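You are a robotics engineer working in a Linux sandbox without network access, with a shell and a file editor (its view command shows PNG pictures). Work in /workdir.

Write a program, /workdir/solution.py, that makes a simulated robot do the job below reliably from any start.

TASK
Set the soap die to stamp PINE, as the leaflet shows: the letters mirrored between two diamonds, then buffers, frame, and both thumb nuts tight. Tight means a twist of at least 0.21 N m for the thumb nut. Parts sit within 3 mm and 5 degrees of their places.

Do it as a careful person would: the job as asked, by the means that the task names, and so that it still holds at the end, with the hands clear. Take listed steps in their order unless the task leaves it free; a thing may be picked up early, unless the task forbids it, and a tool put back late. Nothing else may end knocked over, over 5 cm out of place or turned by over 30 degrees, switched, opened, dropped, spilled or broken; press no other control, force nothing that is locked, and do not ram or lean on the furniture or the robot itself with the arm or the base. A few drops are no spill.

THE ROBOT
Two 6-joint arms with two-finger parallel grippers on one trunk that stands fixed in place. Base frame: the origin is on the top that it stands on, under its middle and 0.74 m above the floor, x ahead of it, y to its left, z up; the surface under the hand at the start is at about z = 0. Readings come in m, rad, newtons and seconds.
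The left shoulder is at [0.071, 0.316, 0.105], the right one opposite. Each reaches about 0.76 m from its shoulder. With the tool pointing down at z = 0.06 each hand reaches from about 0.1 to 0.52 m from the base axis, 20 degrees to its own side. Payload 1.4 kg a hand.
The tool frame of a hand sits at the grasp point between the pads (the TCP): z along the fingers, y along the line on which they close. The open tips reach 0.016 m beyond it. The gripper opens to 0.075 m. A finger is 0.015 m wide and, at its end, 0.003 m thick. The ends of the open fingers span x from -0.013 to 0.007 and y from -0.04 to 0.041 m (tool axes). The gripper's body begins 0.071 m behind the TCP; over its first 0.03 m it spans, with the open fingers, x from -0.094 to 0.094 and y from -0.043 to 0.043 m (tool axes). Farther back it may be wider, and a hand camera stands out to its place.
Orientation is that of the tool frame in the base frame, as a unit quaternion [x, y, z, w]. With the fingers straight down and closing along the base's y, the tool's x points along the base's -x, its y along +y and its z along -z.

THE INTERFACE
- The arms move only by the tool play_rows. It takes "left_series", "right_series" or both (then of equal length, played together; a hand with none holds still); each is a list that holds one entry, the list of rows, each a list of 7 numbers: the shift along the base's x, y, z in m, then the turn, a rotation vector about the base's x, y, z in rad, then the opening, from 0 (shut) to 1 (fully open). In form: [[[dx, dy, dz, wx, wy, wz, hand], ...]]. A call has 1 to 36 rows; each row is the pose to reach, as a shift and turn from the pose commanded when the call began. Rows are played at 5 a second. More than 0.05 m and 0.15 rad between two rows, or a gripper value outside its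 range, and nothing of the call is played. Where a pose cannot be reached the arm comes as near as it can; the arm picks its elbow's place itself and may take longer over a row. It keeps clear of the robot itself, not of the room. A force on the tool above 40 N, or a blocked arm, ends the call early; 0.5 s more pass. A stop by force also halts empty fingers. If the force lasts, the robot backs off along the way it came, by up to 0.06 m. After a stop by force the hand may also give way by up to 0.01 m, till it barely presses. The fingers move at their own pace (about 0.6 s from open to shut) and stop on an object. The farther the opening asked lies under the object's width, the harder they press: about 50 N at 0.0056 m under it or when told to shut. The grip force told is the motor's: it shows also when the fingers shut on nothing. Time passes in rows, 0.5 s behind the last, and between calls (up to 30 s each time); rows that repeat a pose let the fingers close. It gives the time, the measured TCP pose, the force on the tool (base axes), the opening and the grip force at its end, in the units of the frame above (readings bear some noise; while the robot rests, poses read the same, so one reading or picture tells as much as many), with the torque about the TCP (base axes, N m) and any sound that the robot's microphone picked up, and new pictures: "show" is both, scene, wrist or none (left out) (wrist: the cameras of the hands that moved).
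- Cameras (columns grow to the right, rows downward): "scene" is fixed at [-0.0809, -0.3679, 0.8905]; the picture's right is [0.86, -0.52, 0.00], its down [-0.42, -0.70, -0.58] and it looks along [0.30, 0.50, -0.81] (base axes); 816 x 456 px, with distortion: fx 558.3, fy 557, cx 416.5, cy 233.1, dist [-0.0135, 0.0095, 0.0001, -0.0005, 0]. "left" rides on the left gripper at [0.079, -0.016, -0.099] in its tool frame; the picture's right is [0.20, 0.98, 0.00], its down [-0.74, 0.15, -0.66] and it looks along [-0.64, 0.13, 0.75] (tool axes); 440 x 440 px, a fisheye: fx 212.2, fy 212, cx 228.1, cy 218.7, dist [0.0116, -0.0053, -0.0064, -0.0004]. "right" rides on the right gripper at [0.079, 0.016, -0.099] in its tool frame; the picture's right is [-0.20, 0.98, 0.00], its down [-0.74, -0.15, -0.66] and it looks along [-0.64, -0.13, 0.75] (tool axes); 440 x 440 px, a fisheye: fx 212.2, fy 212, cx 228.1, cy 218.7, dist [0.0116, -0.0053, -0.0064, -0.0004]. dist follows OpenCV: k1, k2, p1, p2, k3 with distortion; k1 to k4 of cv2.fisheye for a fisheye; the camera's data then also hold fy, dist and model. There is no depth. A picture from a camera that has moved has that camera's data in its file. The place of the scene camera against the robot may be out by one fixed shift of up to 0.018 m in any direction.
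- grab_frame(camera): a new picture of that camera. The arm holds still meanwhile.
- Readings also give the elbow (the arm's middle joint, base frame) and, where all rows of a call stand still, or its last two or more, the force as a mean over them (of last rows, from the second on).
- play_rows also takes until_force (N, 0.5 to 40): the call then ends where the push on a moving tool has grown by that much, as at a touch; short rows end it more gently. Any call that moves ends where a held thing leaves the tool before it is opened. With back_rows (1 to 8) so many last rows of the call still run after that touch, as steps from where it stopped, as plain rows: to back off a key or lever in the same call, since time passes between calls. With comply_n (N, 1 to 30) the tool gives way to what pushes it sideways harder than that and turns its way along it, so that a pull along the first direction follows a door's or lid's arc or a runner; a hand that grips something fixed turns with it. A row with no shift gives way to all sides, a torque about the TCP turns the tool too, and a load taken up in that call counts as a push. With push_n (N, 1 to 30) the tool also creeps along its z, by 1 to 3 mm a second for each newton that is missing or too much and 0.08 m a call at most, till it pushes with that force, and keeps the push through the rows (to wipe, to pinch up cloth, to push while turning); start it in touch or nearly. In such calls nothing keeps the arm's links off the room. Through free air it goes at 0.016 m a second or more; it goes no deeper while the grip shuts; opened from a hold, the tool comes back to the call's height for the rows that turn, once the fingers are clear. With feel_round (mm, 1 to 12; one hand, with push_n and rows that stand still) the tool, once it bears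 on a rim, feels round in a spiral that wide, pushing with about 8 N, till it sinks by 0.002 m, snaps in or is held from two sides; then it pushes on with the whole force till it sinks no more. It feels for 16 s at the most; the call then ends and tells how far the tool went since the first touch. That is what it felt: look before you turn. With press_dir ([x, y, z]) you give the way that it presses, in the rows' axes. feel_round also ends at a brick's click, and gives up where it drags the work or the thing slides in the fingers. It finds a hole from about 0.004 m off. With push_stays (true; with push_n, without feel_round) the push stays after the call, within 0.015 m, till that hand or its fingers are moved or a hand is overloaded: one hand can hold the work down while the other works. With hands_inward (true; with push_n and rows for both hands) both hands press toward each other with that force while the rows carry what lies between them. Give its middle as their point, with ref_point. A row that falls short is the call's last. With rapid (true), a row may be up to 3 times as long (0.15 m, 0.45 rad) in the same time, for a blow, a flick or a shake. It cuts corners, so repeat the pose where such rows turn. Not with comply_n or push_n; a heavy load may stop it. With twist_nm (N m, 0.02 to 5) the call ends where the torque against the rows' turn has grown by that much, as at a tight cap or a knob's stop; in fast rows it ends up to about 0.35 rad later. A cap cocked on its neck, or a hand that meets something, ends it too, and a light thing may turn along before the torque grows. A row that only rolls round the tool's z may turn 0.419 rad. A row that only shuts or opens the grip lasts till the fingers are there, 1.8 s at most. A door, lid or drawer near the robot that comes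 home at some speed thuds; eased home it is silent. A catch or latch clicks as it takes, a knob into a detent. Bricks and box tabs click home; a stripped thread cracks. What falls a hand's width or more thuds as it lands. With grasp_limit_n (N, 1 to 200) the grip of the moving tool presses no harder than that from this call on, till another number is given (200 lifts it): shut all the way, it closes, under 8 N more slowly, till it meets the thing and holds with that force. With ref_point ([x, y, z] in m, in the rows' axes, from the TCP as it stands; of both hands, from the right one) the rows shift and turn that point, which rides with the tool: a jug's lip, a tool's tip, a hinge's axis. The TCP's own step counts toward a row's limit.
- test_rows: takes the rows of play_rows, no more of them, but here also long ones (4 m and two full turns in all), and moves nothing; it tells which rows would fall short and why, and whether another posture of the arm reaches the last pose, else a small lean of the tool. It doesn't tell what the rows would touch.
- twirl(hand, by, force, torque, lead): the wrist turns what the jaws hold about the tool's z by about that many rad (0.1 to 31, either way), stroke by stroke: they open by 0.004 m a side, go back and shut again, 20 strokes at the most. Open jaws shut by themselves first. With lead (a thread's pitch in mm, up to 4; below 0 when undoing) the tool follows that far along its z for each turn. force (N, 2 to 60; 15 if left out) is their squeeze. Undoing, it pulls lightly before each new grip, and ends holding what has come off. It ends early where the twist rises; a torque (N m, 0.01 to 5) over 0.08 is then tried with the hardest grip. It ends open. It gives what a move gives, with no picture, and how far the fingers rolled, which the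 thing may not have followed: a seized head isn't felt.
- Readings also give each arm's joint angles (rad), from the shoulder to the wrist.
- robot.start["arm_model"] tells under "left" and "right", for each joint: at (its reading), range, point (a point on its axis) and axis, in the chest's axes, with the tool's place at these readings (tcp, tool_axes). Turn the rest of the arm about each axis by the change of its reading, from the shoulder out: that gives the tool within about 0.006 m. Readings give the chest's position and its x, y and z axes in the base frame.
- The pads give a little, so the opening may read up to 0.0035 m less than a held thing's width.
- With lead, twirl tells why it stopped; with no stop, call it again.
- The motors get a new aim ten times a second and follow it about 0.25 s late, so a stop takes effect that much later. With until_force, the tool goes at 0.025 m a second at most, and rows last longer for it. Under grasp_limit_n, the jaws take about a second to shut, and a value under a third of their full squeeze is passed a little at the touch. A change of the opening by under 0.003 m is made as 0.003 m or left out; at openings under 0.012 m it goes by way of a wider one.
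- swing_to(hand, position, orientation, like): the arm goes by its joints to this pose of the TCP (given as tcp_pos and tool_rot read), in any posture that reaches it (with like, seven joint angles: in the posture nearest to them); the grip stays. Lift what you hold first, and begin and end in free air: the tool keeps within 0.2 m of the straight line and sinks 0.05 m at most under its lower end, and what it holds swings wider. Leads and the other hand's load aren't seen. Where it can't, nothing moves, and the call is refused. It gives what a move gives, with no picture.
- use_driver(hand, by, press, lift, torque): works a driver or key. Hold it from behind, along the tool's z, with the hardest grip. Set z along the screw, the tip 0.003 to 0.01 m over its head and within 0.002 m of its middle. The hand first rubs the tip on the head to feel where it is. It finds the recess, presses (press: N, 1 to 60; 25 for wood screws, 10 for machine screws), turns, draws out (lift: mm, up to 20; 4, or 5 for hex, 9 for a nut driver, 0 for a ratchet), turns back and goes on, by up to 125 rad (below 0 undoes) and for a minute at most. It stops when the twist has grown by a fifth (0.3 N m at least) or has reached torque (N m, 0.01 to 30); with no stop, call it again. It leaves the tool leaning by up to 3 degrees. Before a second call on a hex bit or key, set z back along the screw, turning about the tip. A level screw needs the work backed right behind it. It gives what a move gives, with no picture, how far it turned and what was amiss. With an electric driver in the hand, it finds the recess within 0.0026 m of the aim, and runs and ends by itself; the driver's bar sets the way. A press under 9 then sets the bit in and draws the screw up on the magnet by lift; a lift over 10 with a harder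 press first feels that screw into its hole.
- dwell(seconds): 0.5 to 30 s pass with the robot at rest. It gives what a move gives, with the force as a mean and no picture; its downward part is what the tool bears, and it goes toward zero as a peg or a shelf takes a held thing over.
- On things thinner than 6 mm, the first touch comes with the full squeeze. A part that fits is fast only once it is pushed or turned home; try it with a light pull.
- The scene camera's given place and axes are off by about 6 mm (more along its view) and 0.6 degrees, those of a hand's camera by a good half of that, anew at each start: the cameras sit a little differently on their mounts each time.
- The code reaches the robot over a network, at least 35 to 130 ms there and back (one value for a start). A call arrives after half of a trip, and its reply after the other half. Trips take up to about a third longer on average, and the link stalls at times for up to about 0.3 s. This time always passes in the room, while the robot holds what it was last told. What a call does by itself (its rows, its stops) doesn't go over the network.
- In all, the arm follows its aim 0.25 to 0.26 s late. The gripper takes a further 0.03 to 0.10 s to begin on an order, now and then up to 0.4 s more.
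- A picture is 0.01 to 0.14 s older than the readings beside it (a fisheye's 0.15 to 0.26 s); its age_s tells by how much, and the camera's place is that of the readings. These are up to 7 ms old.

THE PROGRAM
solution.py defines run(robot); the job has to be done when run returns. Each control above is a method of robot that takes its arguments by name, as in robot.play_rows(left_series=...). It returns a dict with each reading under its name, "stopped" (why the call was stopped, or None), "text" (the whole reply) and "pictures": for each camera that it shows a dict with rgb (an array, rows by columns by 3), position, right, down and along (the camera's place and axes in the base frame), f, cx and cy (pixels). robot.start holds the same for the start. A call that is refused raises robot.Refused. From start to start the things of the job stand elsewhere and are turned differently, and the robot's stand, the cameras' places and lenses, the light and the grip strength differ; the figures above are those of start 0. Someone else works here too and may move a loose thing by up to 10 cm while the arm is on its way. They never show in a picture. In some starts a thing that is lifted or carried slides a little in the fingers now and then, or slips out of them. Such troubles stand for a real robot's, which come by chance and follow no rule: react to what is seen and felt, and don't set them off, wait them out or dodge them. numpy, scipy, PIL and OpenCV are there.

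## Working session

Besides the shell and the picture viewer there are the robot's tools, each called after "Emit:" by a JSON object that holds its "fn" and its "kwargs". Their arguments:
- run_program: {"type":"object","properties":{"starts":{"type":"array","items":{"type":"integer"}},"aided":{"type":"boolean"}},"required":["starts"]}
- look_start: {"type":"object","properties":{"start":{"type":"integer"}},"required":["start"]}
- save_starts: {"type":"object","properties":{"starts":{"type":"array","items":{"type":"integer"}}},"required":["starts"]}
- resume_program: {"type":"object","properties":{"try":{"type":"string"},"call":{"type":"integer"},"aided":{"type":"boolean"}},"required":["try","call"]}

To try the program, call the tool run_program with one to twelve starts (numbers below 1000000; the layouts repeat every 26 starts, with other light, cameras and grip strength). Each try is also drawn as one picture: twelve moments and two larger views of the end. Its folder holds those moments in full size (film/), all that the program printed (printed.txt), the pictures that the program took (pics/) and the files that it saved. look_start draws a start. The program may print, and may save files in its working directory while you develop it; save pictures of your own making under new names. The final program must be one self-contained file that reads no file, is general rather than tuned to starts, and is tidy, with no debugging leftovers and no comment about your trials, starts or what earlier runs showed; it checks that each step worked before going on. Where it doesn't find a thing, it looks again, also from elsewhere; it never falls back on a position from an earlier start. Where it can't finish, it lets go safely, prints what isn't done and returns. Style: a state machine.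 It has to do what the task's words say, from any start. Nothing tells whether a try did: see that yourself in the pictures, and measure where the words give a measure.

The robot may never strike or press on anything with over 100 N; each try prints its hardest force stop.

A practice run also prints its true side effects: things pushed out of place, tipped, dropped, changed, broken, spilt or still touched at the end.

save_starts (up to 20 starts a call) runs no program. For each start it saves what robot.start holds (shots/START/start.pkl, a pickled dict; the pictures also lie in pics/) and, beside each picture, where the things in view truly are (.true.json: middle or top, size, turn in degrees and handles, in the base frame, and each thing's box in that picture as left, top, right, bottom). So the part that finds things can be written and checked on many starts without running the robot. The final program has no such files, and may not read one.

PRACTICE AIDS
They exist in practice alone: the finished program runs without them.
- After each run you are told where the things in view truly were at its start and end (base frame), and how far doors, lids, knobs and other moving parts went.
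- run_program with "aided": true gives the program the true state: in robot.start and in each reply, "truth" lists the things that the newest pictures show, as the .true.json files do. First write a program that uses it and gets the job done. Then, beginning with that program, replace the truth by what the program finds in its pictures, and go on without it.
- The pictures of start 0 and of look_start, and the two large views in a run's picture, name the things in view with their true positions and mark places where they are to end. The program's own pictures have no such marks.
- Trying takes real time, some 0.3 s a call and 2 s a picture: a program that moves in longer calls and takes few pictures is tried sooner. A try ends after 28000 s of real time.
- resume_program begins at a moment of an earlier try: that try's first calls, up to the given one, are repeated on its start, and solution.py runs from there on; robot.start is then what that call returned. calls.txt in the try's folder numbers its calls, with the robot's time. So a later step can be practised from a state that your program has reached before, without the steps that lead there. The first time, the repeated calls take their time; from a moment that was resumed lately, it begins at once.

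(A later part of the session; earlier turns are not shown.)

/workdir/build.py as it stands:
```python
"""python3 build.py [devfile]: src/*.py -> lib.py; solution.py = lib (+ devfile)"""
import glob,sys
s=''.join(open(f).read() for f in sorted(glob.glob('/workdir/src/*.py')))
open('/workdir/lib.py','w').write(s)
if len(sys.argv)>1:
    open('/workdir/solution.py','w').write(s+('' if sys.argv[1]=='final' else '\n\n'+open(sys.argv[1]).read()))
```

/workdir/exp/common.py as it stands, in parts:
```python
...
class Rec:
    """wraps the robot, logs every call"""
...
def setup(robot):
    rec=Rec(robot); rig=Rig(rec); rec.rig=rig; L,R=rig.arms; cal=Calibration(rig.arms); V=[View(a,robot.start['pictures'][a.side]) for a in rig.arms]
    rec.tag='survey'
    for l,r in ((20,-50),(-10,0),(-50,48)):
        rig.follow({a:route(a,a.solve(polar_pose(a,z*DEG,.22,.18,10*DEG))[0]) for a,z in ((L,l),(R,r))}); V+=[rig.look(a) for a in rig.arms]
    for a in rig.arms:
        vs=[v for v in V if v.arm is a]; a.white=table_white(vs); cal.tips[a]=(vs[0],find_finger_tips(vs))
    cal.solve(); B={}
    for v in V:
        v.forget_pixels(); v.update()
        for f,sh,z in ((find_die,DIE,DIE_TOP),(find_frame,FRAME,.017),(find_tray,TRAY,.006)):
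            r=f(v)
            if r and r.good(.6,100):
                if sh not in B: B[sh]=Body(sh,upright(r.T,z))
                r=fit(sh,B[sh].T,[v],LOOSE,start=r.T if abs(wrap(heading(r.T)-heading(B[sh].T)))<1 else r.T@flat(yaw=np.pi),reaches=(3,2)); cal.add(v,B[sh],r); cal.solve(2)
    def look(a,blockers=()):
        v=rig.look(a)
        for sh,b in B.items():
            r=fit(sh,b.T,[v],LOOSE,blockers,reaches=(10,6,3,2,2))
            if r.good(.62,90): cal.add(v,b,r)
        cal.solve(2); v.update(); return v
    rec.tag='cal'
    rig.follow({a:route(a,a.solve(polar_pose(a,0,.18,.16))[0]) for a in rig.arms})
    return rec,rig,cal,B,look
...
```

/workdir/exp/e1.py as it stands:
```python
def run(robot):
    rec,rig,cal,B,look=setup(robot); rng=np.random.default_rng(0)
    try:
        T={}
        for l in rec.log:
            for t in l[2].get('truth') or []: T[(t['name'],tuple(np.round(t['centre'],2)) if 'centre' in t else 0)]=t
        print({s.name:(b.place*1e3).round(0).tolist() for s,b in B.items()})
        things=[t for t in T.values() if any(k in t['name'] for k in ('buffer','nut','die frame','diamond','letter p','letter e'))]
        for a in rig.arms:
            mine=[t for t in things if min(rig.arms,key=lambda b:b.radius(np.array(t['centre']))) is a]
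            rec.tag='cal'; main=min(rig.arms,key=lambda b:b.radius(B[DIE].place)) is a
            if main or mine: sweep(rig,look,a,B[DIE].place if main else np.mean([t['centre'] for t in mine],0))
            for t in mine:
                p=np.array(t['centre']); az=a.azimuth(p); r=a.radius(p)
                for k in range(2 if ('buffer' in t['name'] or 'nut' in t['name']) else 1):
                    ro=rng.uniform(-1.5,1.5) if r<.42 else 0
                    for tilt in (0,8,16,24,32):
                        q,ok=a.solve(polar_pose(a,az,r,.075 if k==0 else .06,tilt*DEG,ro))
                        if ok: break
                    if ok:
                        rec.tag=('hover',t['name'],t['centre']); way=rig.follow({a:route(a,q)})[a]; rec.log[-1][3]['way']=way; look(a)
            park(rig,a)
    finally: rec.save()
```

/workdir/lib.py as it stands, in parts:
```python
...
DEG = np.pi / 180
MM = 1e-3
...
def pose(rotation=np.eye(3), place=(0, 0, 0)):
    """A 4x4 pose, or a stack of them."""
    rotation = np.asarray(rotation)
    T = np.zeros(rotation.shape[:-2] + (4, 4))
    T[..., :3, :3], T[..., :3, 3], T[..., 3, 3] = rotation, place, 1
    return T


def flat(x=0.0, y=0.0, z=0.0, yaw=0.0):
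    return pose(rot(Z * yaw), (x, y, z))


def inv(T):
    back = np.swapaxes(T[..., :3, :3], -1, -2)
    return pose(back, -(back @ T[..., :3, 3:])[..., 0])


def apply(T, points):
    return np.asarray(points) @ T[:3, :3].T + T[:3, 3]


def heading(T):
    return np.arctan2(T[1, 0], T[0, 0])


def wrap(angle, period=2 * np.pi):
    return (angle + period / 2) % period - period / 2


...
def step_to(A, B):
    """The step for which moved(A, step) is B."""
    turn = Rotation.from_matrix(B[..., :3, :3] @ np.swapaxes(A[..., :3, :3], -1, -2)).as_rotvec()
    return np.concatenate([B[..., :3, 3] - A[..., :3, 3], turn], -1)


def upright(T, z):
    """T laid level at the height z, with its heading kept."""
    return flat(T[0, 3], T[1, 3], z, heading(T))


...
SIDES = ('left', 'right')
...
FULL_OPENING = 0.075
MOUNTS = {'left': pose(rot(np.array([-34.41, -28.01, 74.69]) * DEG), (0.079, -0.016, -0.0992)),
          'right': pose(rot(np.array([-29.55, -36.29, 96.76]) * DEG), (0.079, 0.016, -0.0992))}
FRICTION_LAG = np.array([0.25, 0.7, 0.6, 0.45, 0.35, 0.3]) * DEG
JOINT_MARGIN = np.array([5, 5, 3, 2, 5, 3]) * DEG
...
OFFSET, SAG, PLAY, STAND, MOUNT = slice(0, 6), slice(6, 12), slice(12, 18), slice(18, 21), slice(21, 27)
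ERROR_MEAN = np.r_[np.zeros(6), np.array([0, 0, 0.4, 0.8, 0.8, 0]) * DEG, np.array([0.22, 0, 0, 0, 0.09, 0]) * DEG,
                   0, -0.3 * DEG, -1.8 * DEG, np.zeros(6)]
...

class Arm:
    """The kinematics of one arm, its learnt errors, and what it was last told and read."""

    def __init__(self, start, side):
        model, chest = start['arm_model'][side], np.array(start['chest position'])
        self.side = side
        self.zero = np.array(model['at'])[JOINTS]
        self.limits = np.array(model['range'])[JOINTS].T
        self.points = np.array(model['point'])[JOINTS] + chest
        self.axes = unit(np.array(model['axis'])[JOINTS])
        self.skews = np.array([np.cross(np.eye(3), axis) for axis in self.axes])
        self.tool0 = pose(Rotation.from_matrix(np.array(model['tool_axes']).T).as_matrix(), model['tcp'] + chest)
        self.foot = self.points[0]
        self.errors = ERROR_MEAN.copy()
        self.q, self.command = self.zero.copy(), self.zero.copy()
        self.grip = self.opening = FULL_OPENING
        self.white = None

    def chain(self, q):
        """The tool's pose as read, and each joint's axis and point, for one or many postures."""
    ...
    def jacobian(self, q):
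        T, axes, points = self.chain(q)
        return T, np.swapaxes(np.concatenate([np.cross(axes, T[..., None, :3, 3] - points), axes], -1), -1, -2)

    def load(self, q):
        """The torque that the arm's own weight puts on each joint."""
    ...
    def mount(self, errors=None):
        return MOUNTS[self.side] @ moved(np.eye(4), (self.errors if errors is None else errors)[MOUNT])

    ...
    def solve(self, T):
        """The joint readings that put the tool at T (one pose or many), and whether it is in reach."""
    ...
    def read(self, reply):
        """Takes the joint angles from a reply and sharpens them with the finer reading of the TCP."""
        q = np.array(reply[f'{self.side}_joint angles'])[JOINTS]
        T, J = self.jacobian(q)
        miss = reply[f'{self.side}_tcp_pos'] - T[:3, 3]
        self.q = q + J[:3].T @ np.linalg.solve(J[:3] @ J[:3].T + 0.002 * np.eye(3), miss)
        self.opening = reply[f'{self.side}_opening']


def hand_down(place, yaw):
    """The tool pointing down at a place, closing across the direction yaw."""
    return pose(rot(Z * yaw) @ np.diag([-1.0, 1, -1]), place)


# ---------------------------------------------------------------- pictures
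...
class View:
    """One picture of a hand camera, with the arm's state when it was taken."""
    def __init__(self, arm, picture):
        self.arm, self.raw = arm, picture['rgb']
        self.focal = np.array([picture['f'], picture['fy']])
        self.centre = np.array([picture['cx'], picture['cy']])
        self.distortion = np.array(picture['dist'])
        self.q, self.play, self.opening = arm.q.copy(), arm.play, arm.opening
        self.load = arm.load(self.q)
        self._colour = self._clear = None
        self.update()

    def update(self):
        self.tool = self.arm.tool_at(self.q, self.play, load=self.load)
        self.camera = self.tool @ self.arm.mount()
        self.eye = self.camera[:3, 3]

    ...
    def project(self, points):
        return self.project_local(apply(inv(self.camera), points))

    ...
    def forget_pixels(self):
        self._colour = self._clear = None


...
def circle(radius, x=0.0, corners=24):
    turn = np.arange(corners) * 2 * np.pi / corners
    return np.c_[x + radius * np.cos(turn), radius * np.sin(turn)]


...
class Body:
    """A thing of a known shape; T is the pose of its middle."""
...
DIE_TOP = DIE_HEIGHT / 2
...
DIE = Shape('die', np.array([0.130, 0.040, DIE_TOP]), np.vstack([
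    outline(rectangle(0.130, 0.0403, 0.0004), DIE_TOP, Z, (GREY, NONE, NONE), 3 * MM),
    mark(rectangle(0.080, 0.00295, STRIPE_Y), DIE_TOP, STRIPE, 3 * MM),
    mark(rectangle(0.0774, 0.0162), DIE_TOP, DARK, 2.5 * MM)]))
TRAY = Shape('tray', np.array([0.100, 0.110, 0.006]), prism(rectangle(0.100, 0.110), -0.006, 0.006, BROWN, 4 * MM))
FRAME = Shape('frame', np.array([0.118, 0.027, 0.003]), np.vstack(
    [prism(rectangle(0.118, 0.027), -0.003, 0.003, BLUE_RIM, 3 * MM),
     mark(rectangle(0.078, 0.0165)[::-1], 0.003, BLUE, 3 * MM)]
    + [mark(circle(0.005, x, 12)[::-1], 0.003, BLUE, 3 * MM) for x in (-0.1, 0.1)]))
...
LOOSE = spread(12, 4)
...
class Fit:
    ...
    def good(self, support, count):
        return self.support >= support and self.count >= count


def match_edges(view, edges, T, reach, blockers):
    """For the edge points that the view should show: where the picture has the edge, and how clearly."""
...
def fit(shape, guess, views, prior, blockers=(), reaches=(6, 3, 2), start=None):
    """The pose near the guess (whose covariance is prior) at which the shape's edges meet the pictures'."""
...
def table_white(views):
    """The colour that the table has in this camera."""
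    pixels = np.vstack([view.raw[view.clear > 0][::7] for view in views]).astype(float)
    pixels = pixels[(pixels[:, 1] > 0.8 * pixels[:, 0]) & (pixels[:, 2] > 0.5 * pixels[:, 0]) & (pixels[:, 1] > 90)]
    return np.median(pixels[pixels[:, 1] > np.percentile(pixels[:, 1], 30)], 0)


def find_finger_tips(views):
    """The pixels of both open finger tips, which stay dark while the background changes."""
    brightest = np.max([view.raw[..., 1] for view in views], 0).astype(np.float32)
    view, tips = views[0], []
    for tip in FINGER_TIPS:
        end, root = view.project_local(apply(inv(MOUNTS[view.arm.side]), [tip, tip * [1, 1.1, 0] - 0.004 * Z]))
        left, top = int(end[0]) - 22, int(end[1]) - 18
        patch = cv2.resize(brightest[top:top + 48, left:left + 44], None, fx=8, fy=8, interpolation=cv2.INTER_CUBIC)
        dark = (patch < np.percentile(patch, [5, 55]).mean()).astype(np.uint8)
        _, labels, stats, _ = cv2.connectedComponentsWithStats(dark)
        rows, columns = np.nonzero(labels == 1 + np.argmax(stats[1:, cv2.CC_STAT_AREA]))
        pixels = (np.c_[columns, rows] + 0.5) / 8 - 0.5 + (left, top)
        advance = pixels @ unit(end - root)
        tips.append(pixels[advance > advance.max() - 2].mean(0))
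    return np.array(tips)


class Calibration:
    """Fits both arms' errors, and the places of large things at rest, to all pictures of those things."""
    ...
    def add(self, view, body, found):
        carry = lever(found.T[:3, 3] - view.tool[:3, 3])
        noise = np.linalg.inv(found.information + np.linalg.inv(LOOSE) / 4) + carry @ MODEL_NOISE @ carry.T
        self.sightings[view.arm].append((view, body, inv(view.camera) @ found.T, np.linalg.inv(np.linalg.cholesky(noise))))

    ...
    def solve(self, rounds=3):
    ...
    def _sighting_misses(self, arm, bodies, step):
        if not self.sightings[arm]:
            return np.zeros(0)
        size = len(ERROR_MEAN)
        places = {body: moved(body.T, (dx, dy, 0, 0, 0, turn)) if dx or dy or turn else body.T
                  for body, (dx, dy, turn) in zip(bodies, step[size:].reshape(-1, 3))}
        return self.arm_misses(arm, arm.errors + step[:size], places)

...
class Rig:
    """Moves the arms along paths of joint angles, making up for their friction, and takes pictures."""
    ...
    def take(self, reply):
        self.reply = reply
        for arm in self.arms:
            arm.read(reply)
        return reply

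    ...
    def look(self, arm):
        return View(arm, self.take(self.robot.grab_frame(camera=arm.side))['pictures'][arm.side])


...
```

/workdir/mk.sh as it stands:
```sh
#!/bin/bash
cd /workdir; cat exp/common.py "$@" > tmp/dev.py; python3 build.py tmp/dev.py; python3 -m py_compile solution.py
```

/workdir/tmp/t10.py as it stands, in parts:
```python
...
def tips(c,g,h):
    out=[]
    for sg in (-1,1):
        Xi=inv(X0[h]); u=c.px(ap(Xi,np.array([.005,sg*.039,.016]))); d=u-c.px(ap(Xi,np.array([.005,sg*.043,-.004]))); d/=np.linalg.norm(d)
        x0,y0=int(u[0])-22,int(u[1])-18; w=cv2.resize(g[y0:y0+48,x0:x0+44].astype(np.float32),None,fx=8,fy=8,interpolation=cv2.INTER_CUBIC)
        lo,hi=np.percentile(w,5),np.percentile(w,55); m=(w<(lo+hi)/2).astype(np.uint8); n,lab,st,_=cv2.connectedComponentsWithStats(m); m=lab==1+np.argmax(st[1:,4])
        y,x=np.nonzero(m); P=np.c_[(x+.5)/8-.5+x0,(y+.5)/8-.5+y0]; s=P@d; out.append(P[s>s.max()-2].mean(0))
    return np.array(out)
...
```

```bash
cd /workdir; python3 - <<'E'
p='src/20_arm.py'; s=open(p).read()
a=s.index("MOUNTS = {"); b=s.index("FRICTION_LAG")
s=s[:a]+s[b:]
s=s.replace("""        self.foot = self.points[0]
""","""        self.foot = self.points[0]
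        self.given_mount = inv(self.tool0) @ camera_pose(start['pictures'][side])
""")
s=s.replace("MOUNTS[self.side] @","self.given_mount @")
s=s.replace("""        self.opening = reply[f'{self.side}_opening']
""","""        self.opening = reply[f'{self.side}_opening']

    def read_picture(self, picture):
        \"\"\"Takes the joint angles from the camera's place that comes with a picture.\"\"\"
        for _ in range(3):
            T, J = self.jacobian(self.q)
            self.q = self.q + np.linalg.solve(J, step_to(T, camera_pose(picture) @ inv(self.given_mount)))
""")
s=s.replace("""class Arm:""","""def camera_pose(picture):
    axes = np.array([picture['right'], picture['down'], picture['along']]).T
    return pose(Rotation.from_matrix(axes).as_matrix(), picture['position'])


class Arm:""")
open(p,'w').write(s)
p='src/30_view.py'; s=open(p).read()
s=s.replace("""        self.arm, self.raw = arm, picture['rgb']
""","""        arm.read_picture(picture)
        self.arm, self.raw = arm, picture['rgb']
""")
open(p,'w').write(s)
p='src/50_calibration.py'; s=open(p).read()
s=s.replace("MOUNTS[view.arm.side]","view.arm.given_mount"); open(p,'w').write(s)
p='src/70_motion.py'; s=open(p).read()
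s=s.replace("self.take(self.robot.grab_frame(camera=arm.side))['pictures']","self.robot.grab_frame(camera=arm.side)['pictures']"); open(p,'w').write(s)
E
./mk.sh exp/e1.py; python3 - <<'E'
import pickle,sys; sys.path.insert(0,'/workdir')
from lib import *
np.set_printoptions(precision=4,suppress=True)
for s in range(0,26,5):
    st=pickle.load(open(f'/workdir/shots/{s}/start.pkl','rb')); print([step_to(np.eye(4),Arm(st,h).given_mount) for h in SIDES])
L=pickle.load(open('/workdir/runs/008_start0/log.pkl','rb')) if 0 else None
E
```

```text
[array([ 0.079 , -0.0161, -0.0993, -0.5995, -0.4899,  1.3023]), array([ 0.0792,  0.0157, -0.0993, -0.5157, -0.6343,  1.6883])]
[array([ 0.079 , -0.016 , -0.0984, -0.5993, -0.4884,  1.3016]), array([ 0.0796,  0.0159, -0.0992, -0.5153, -0.6332,  1.6878])]
[array([ 0.079 , -0.0164, -0.0994, -0.5995, -0.4875,  1.3059]), array([ 0.0791,  0.0168, -0.0994, -0.5145, -0.6317,  1.6917])]
[array([ 0.0785, -0.0161, -0.0992, -0.599 , -0.4885,  1.3037]), array([ 0.0798,  0.016 , -0.0992, -0.5147, -0.6331,  1.69  ])]
[array([ 0.0793, -0.0169, -0.0995, -0.5984, -0.4877,  1.3036]), array([ 0.0783,  0.0169, -0.0996, -0.5136, -0.6326,  1.6893])]
[array([ 0.0783, -0.0168, -0.0994, -0.5992, -0.488 ,  1.3032]), array([ 0.0793,  0.0169, -0.0994, -0.5146, -0.6326,  1.6896])]
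```

Emit:
{"fn": "run_program", "kwargs": {"starts": [0], "aided": true}}

```text
start 0: the program ran to its end; ended at 101 s after 58 calls; force stops 0; side effects: none; picture: runs/009_start0/film.png
truly, at the start (base frame, m): letter n type block middle [0.224, 0.458, 0.019], turned -64.0 degrees; diamond type block middle [0.246, 0.406, 0.019], turned -69.0 degrees; letter p type block middle [0.268, 0.355, 0.019], turned 111.0 degrees; letter e type block middle [0.303, 0.431, 0.019], turned -71.0 degrees; letter i type block middle [0.325, 0.379, 0.019], turned -66.0 degrees; diamond type block middle [0.382, 0.404, 0.019], turned -63.0 degrees; die frame middle [0.366, -0.193, 0.017], turned -81.0 degrees; rubber buffer middle [0.256, -0.008, 0.011], turned 4.0 degrees; rubber buffer middle [0.227, -0.092, 0.014], turned -123.0 degrees; thumb nut middle [0.196, -0.139, 0.016], turned -123.0 degrees; thumb nut middle [0.166, -0.186, 0.016], turned -123.0 degrees; letter l type block middle [0.281, 0.482, 0.019], turned -65.0 degrees; frame rest middle [0.366, -0.193, 0.007], turned -81.0 degrees; letter t type block middle [0.338, 0.507, 0.019], turned 114.0 degrees; type tray middle [0.303, 0.431, 0.006], turned -67.0 degrees; letter h type block middle [0.36, 0.455, 0.019], turned -70.0 degrees
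truly, at the end (base frame, m): letter n type block middle [0.224, 0.458, 0.019], turned -64.0 degrees; diamond type block middle [0.246, 0.406, 0.019], turned -69.0 degrees; letter p type block middle [0.268, 0.355, 0.019], turned 111.0 degrees; letter e type block middle [0.303, 0.431, 0.019], turned -71.0 degrees; letter i type block middle [0.325, 0.379, 0.019], turned -66.0 degrees; diamond type block middle [0.382, 0.404, 0.019], turned -63.0 degrees; die frame middle [0.366, -0.193, 0.017], turned -81.0 degrees; rubber buffer middle [0.256, -0.008, 0.011], turned 4.0 degrees; rubber buffer middle [0.227, -0.092, 0.014], turned -123.0 degrees; thumb nut middle [0.196, -0.139, 0.016], turned -123.0 degrees; thumb nut middle [0.166, -0.186, 0.016], turned -123.0 degrees; type tray middle [0.303, 0.431, 0.006], turned -67.0 degrees; frame rest middle [0.366, -0.193, 0.007], turned -81.0 degrees; letter l type block middle [0.281, 0.482, 0.019], turned -65.0 degrees; letter h type block middle [0.36, 0.455, 0.019], turned -70.0 degrees; peg board middle [0.212, -0.115, 0.008], turned -123.0 degrees
{'tray': [304.0, 422.0, 6.0], 'frame': [372.0, -202.0, 17.0], 'die': [319.0, 140.0, 10.0]}
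```

```bash
cd /workdir; python3 - <<'E'
p='src/20_arm.py'; s=open(p).read()
s=s.replace("""        self.given_mount = inv(self.tool0) @ camera_pose(start['pictures'][side])
        self.errors = ERROR_MEAN.copy()
        self.q, self.command = self.zero.copy(), self.zero.copy()
        self.grip = self.opening = FULL_OPENING
        self.white = None
""","""        self.errors = ERROR_MEAN.copy()
        self.read(start)
        self.command, self.grip = self.q.copy(), FULL_OPENING
        self.given_mount = inv(self.chain(self.q)[0]) @ camera_pose(start['pictures'][side])
        self.white = None
""")
s=s.replace("""        miss = reply[f'{self.side}_tcp_pos'] - T[:3, 3]
        self.q = q + J[:3].T @ np.linalg.solve(J[:3] @ J[:3].T + 0.002 * np.eye(3), miss)
""","""        told = pose(Rotation.from_quat(reply[f'{self.side}_tool_rot']).as_matrix(), reply[f'{self.side}_tcp_pos'])
        self.q = q + J.T @ np.linalg.solve(J @ J.T + np.diag([0.002] * 3 + [0.5] * 3), step_to(T, told))
""")
open(p,'w').write(s)
E
./mk.sh exp/e1.py; cat > replay.py <<'E'
"""load a logged run: views (with tags), calibration as in exp/common.setup"""
import sys,pickle,glob; sys.path.insert(0,'/workdir')
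from lib import *
np.set_printoptions(linewidth=200,suppress=True,precision=2)
def unpack(r):
    for p in r['pictures'].values():
        if p['rgb'].ndim<3: p['rgb']=cv2.imdecode(p['rgb'],1)
    return r
def load(d,calib=True):
    L=pickle.load(open(d+'/log.pkl','rb')); st=unpack(L[0][2]); A={h:Arm(st,h) for h in SIDES}; V=[]; M=[]
    for i,(name,k,r,x) in enumerate(L):
        if not isinstance(r,dict): continue
        unpack(r)
        for h,a in A.items():
            if h+'_joint angles' in r:
                a.read(r)
                if x and h in x:
                    a.command=x[h]
            if h in r['pictures']:
                v=View(a,r['pictures'][h]); v.tag=x['tag'] if x else 'start'; v.truth=r.get('truth'); v.call=i; v.command=a.command; v.x=L[i-1][3]; V.append(v)
    cal=Calibration(list(A.values())); B={}
    for a in A.values():
        vs=[v for v in V if v.arm is a][:4]; a.white=table_white(vs); cal.tips[a]=(vs[0],find_finger_tips(vs))
    cal.solve()
    if calib:
        for i,v in enumerate(V):
            v.forget_pixels(); v.update()
            for f,sh,z in ((find_die,DIE,DIE_TOP),(find_frame,FRAME,.017),(find_tray,TRAY,.006)):
                if i<8:
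                    r=f(v)
                    if r and r.good(.6,100):
                        if sh not in B: B[sh]=Body(sh,upright(r.T,z))
                        r=fit(sh,B[sh].T,[v],LOOSE,start=r.T if abs(wrap(heading(r.T)-heading(B[sh].T)))<1 else r.T@flat(yaw=np.pi),reaches=(3,2)); cal.add(v,B[sh],r); cal.solve(2)
                elif sh in B and (calib is True or i<calib):
                    r=fit(sh,B[sh].T,[v],LOOSE,reaches=(10,6,3,2,2))
                    if r.good(.62,90): cal.add(v,B[sh],r)
            if 8<=i<16: cal.solve(1)
        cal.solve()
        for v in V: v.update()
    return L,A,V,cal,B
def draw(v,bodies,sc=3,crop=None,blockers=()):
    im=cv2.resize(np.clip(v.colour,0,255).astype(np.uint8),None,fx=sc,fy=sc,interpolation=cv2.INTER_CUBIC)
    for sh,T in bodies:
        m=match_edges(v,sh.edges,T,2,blockers)
        if m is None: continue
        for u,f,w in zip(v.project(apply(T,m[0])),m[1],m[3]):
            cv2.circle(im,tuple(np.round((u+.5)*sc-.5).astype(int)),1,(0,255,0) if w>.5 and np.linalg.norm(u-f)<.8 else (255,0,255),-1)
    if crop is not None:
        u=(v.project(crop[0])*sc).astype(int); n=int(crop[1]*sc); im=np.pad(im,((n*4,n*4),(n*4,n*4),(0,0)))[max(u[1]+3*n,0):u[1]+5*n,max(u[0]+3*n,0):u[0]+5*n]
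    return im
E
cat > tmp/c3.py <<'E'
from replay import *
L,A,V,cal,B=load('runs/009_start0')
print([step_to(np.eye(4),a.given_mount)[:3]*1e3 for a in A.values()])
for v in V[8:]:
    a=v.arm; print(str(v.tag)[:30],a.side[0],(v.q-v.command)/DEG,v.x.get('way'),step_to(a.chain(v.command)[0],a.chain(v.q)[0])[:3]*1e3)
for a in A.values():
    m=cal._sighting_misses(a,list(B.values()),np.zeros(27+3*len(B))); print('   ',a.side,len(m),'rms',np.sqrt((m**2).mean(0)),'off',a.errors[OFFSET]/DEG,'sag',a.errors[SAG][1:5]/DEG,'play',a.errors[PLAY][[0,4,5]]/DEG,'st',a.errors[STAND]/[MM,DEG,DEG],'X',a.errors[MOUNT][:3]/MM)
E
export OMP_NUM_THREADS=1; PYTHONPATH=. python3 tmp/c3.py
```

```text
Traceback (most recent call last):
  File "/workdir/tmp/c3.py", line 1, in <module>
    from replay import *
  File "/workdir/replay.py", line 3, in <module>
    from lib import *
  File "/workdir/lib.py", line 4, in <module>
    import cv2
ModuleNotFoundError: No module named 'cv2'
```

```bash
cd /workdir; echo $PYTHONPATH; cat > py <<'E'
#!/bin/bash
cd /workdir; OMP_NUM_THREADS=1 PYTHONPATH=/workdir:$PYTHONPATH exec python3 "$@"
E
chmod +x py; ./py tmp/c3.py
```

```text
[array([ 79.01, -16.12, -99.2 ]), array([ 79.39,  15.67, -99.61])]
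cal l [-0.22 -0.14  0.47 -0.55 -0.04 -0.06] None [ 0.9   0.7  -1.37]
cal l [ 0.07 -0.31  0.49 -0.19  0.13 -0.14] None [-1.12  0.72 -0.49]
cal l [-0.13  0.36 -0.06 -0.2   0.01 -0.08] None [ 1.46 -0.07 -1.74]
cal l [ 0.13  0.06 -0.03  0.17  0.04 -0.18] None [-0.88 -0.09 -0.11]
cal l [ 0.05  0.1  -0.   -0.07 -0.02 -0.11] None [ 0.07 -0.37 -0.45]
('hover', 'diamond type block' l [-0.23 -0.13 -0.3   0.27  0.01 -0.1 ] [-1. -1.  1. -1.  1. -1.] [-0.1   1.05  1.73]
('hover', 'letter p type block l [-0.08 -0.08  0.15  0.06  0.07  0.01] [ 1.  1.  1. -1. -1. -1.] [-1.07  0.35 -0.2 ]
('hover', 'letter e type block l [ 0.25  0.23  0.38 -0.15  0.21  0.17] [-1.  1.  1. -1.  1. -1.] [-1.09 -1.04 -2.46]
('hover', 'diamond type block' l [-0.13  0.1  -0.4   0.11 -0.09  0.11] [ 1.  1. -1. -1. -1. -1.] [1.18 0.71 1.05]
cal r [-0.18  0.29  0.56 -0.67 -0.04 -0.24] None [ 0.97 -0.24 -3.62]
cal r [-0.24 -0.14  0.11  0.01  0.07  0.24] None [ 0.49 -0.86  0.05]
cal r [-0.02  0.03  0.15  0.07  0.07 -0.09] None [-0.55 -0.85 -0.82]
cal r [ 0.21 -0.28  0.28  0.08  0.15  0.44] None [-1.68 -0.87  0.22]
cal r [ 0.04 -0.24  0.43 -0.18  0.18  0.39] None [-0.64 -1.33 -0.77]
('hover', 'die frame', [0.366, r [ 0.19 -0.02  0.55 -0.37  0.23  0.08] [-1.  1.  1. -1.  1.  1.] [-1.19 -0.09 -2.08]
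('hover', 'rubber buffer', [0. r [-0.01  0.15 -0.23  0.2  -0.1   0.21] [ 1.  1.  1. -1. -1. -1.] [-0.26  0.19  0.06]
('hover', 'rubber buffer', [0. r [ 0.12 -0.05 -0.08  0.26 -0.09  0.05] [-1.  1.  1. -1.  0.  1.] [-1.22  0.02  0.78]
('hover', 'rubber buffer', [0. r [ 0.05 -0.32  0.51 -0.18  0.1   0.2 ] [-1. -1.  1. -1.  1. -1.] [-1.04 -1.37 -0.57]
('hover', 'rubber buffer', [0. r [ 0.25  0.07  0.23 -0.08  0.06  0.13] [-1.  1.  1. -1.  0.  1.] [-1.45 -0.1  -1.14]
('hover', 'thumb nut', [0.196, r [ 0.14 -0.3   0.32 -0.09  0.11  0.18] [ 1. -1.  1. -1.  0. -1.] [-0.8  -0.85 -0.28]
('hover', 'thumb nut', [0.196, r [ 0.02  0.17  0.28 -0.15 -0.1  -0.03] [-1.  1.  1. -1. -1.  1.] [-0.82 -0.6  -1.66]
('hover', 'thumb nut', [0.166, r [-0.36 -0.33  0.15 -0.15 -0.02 -0.57] [-1. -1.  1. -1.  1.  1.] [ 0.49 -0.89  0.11]
('hover', 'thumb nut', [0.166, r [ 0.15  0.21  0.28  0.11 -0.2   0.35] [ 1.  1.  1. -1. -1. -1.] [-2.16 -1.28 -1.51]
    left 17 rms [1.08 0.99 0.75 0.83 1.09 0.8 ] off [-1.02  1.21 -1.33  0.09 -1.15  7.77] sag [0.04 0.27 0.84 0.85] play [0.1  0.08 0.02] st [-1.52  0.1  -1.74] X [ 0.1   0.17 -5.78]
    right 20 rms [1.21 0.91 1.19 1.29 1.58 1.03] off [ 0.8   0.25 -0.78 -1.05  2.15 -0.7 ] sag [0.07 0.18 0.51 0.78] play [0.04 0.07 0.01] st [-0.16 -0.07 -1.22] X [0.6  1.62 6.38]
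```

```bash
cd /workdir; python3 - <<'E'
p='exp/common.py'; s=open(p).read()
s=s.replace("""    rec=Rec(robot); rig=Rig(rec); rec.rig=rig;""","""    rec=Rec(robot); rig=Rig(rec); rec.rig=rig; f0=rig.follow
    def follow(*a,**k):
        w=f0(*a,**k); rec.log[-1][3]['ways']={x.side:y for x,y in w.items()}; return w
    rig.follow=follow
   """)
open(p,'w').write(s)
E
sed -i "s/^        print({s.name/        0 and print({s.name/" exp/e1.py; ./mk.sh exp/e1.py
```

```text
(no output)
```

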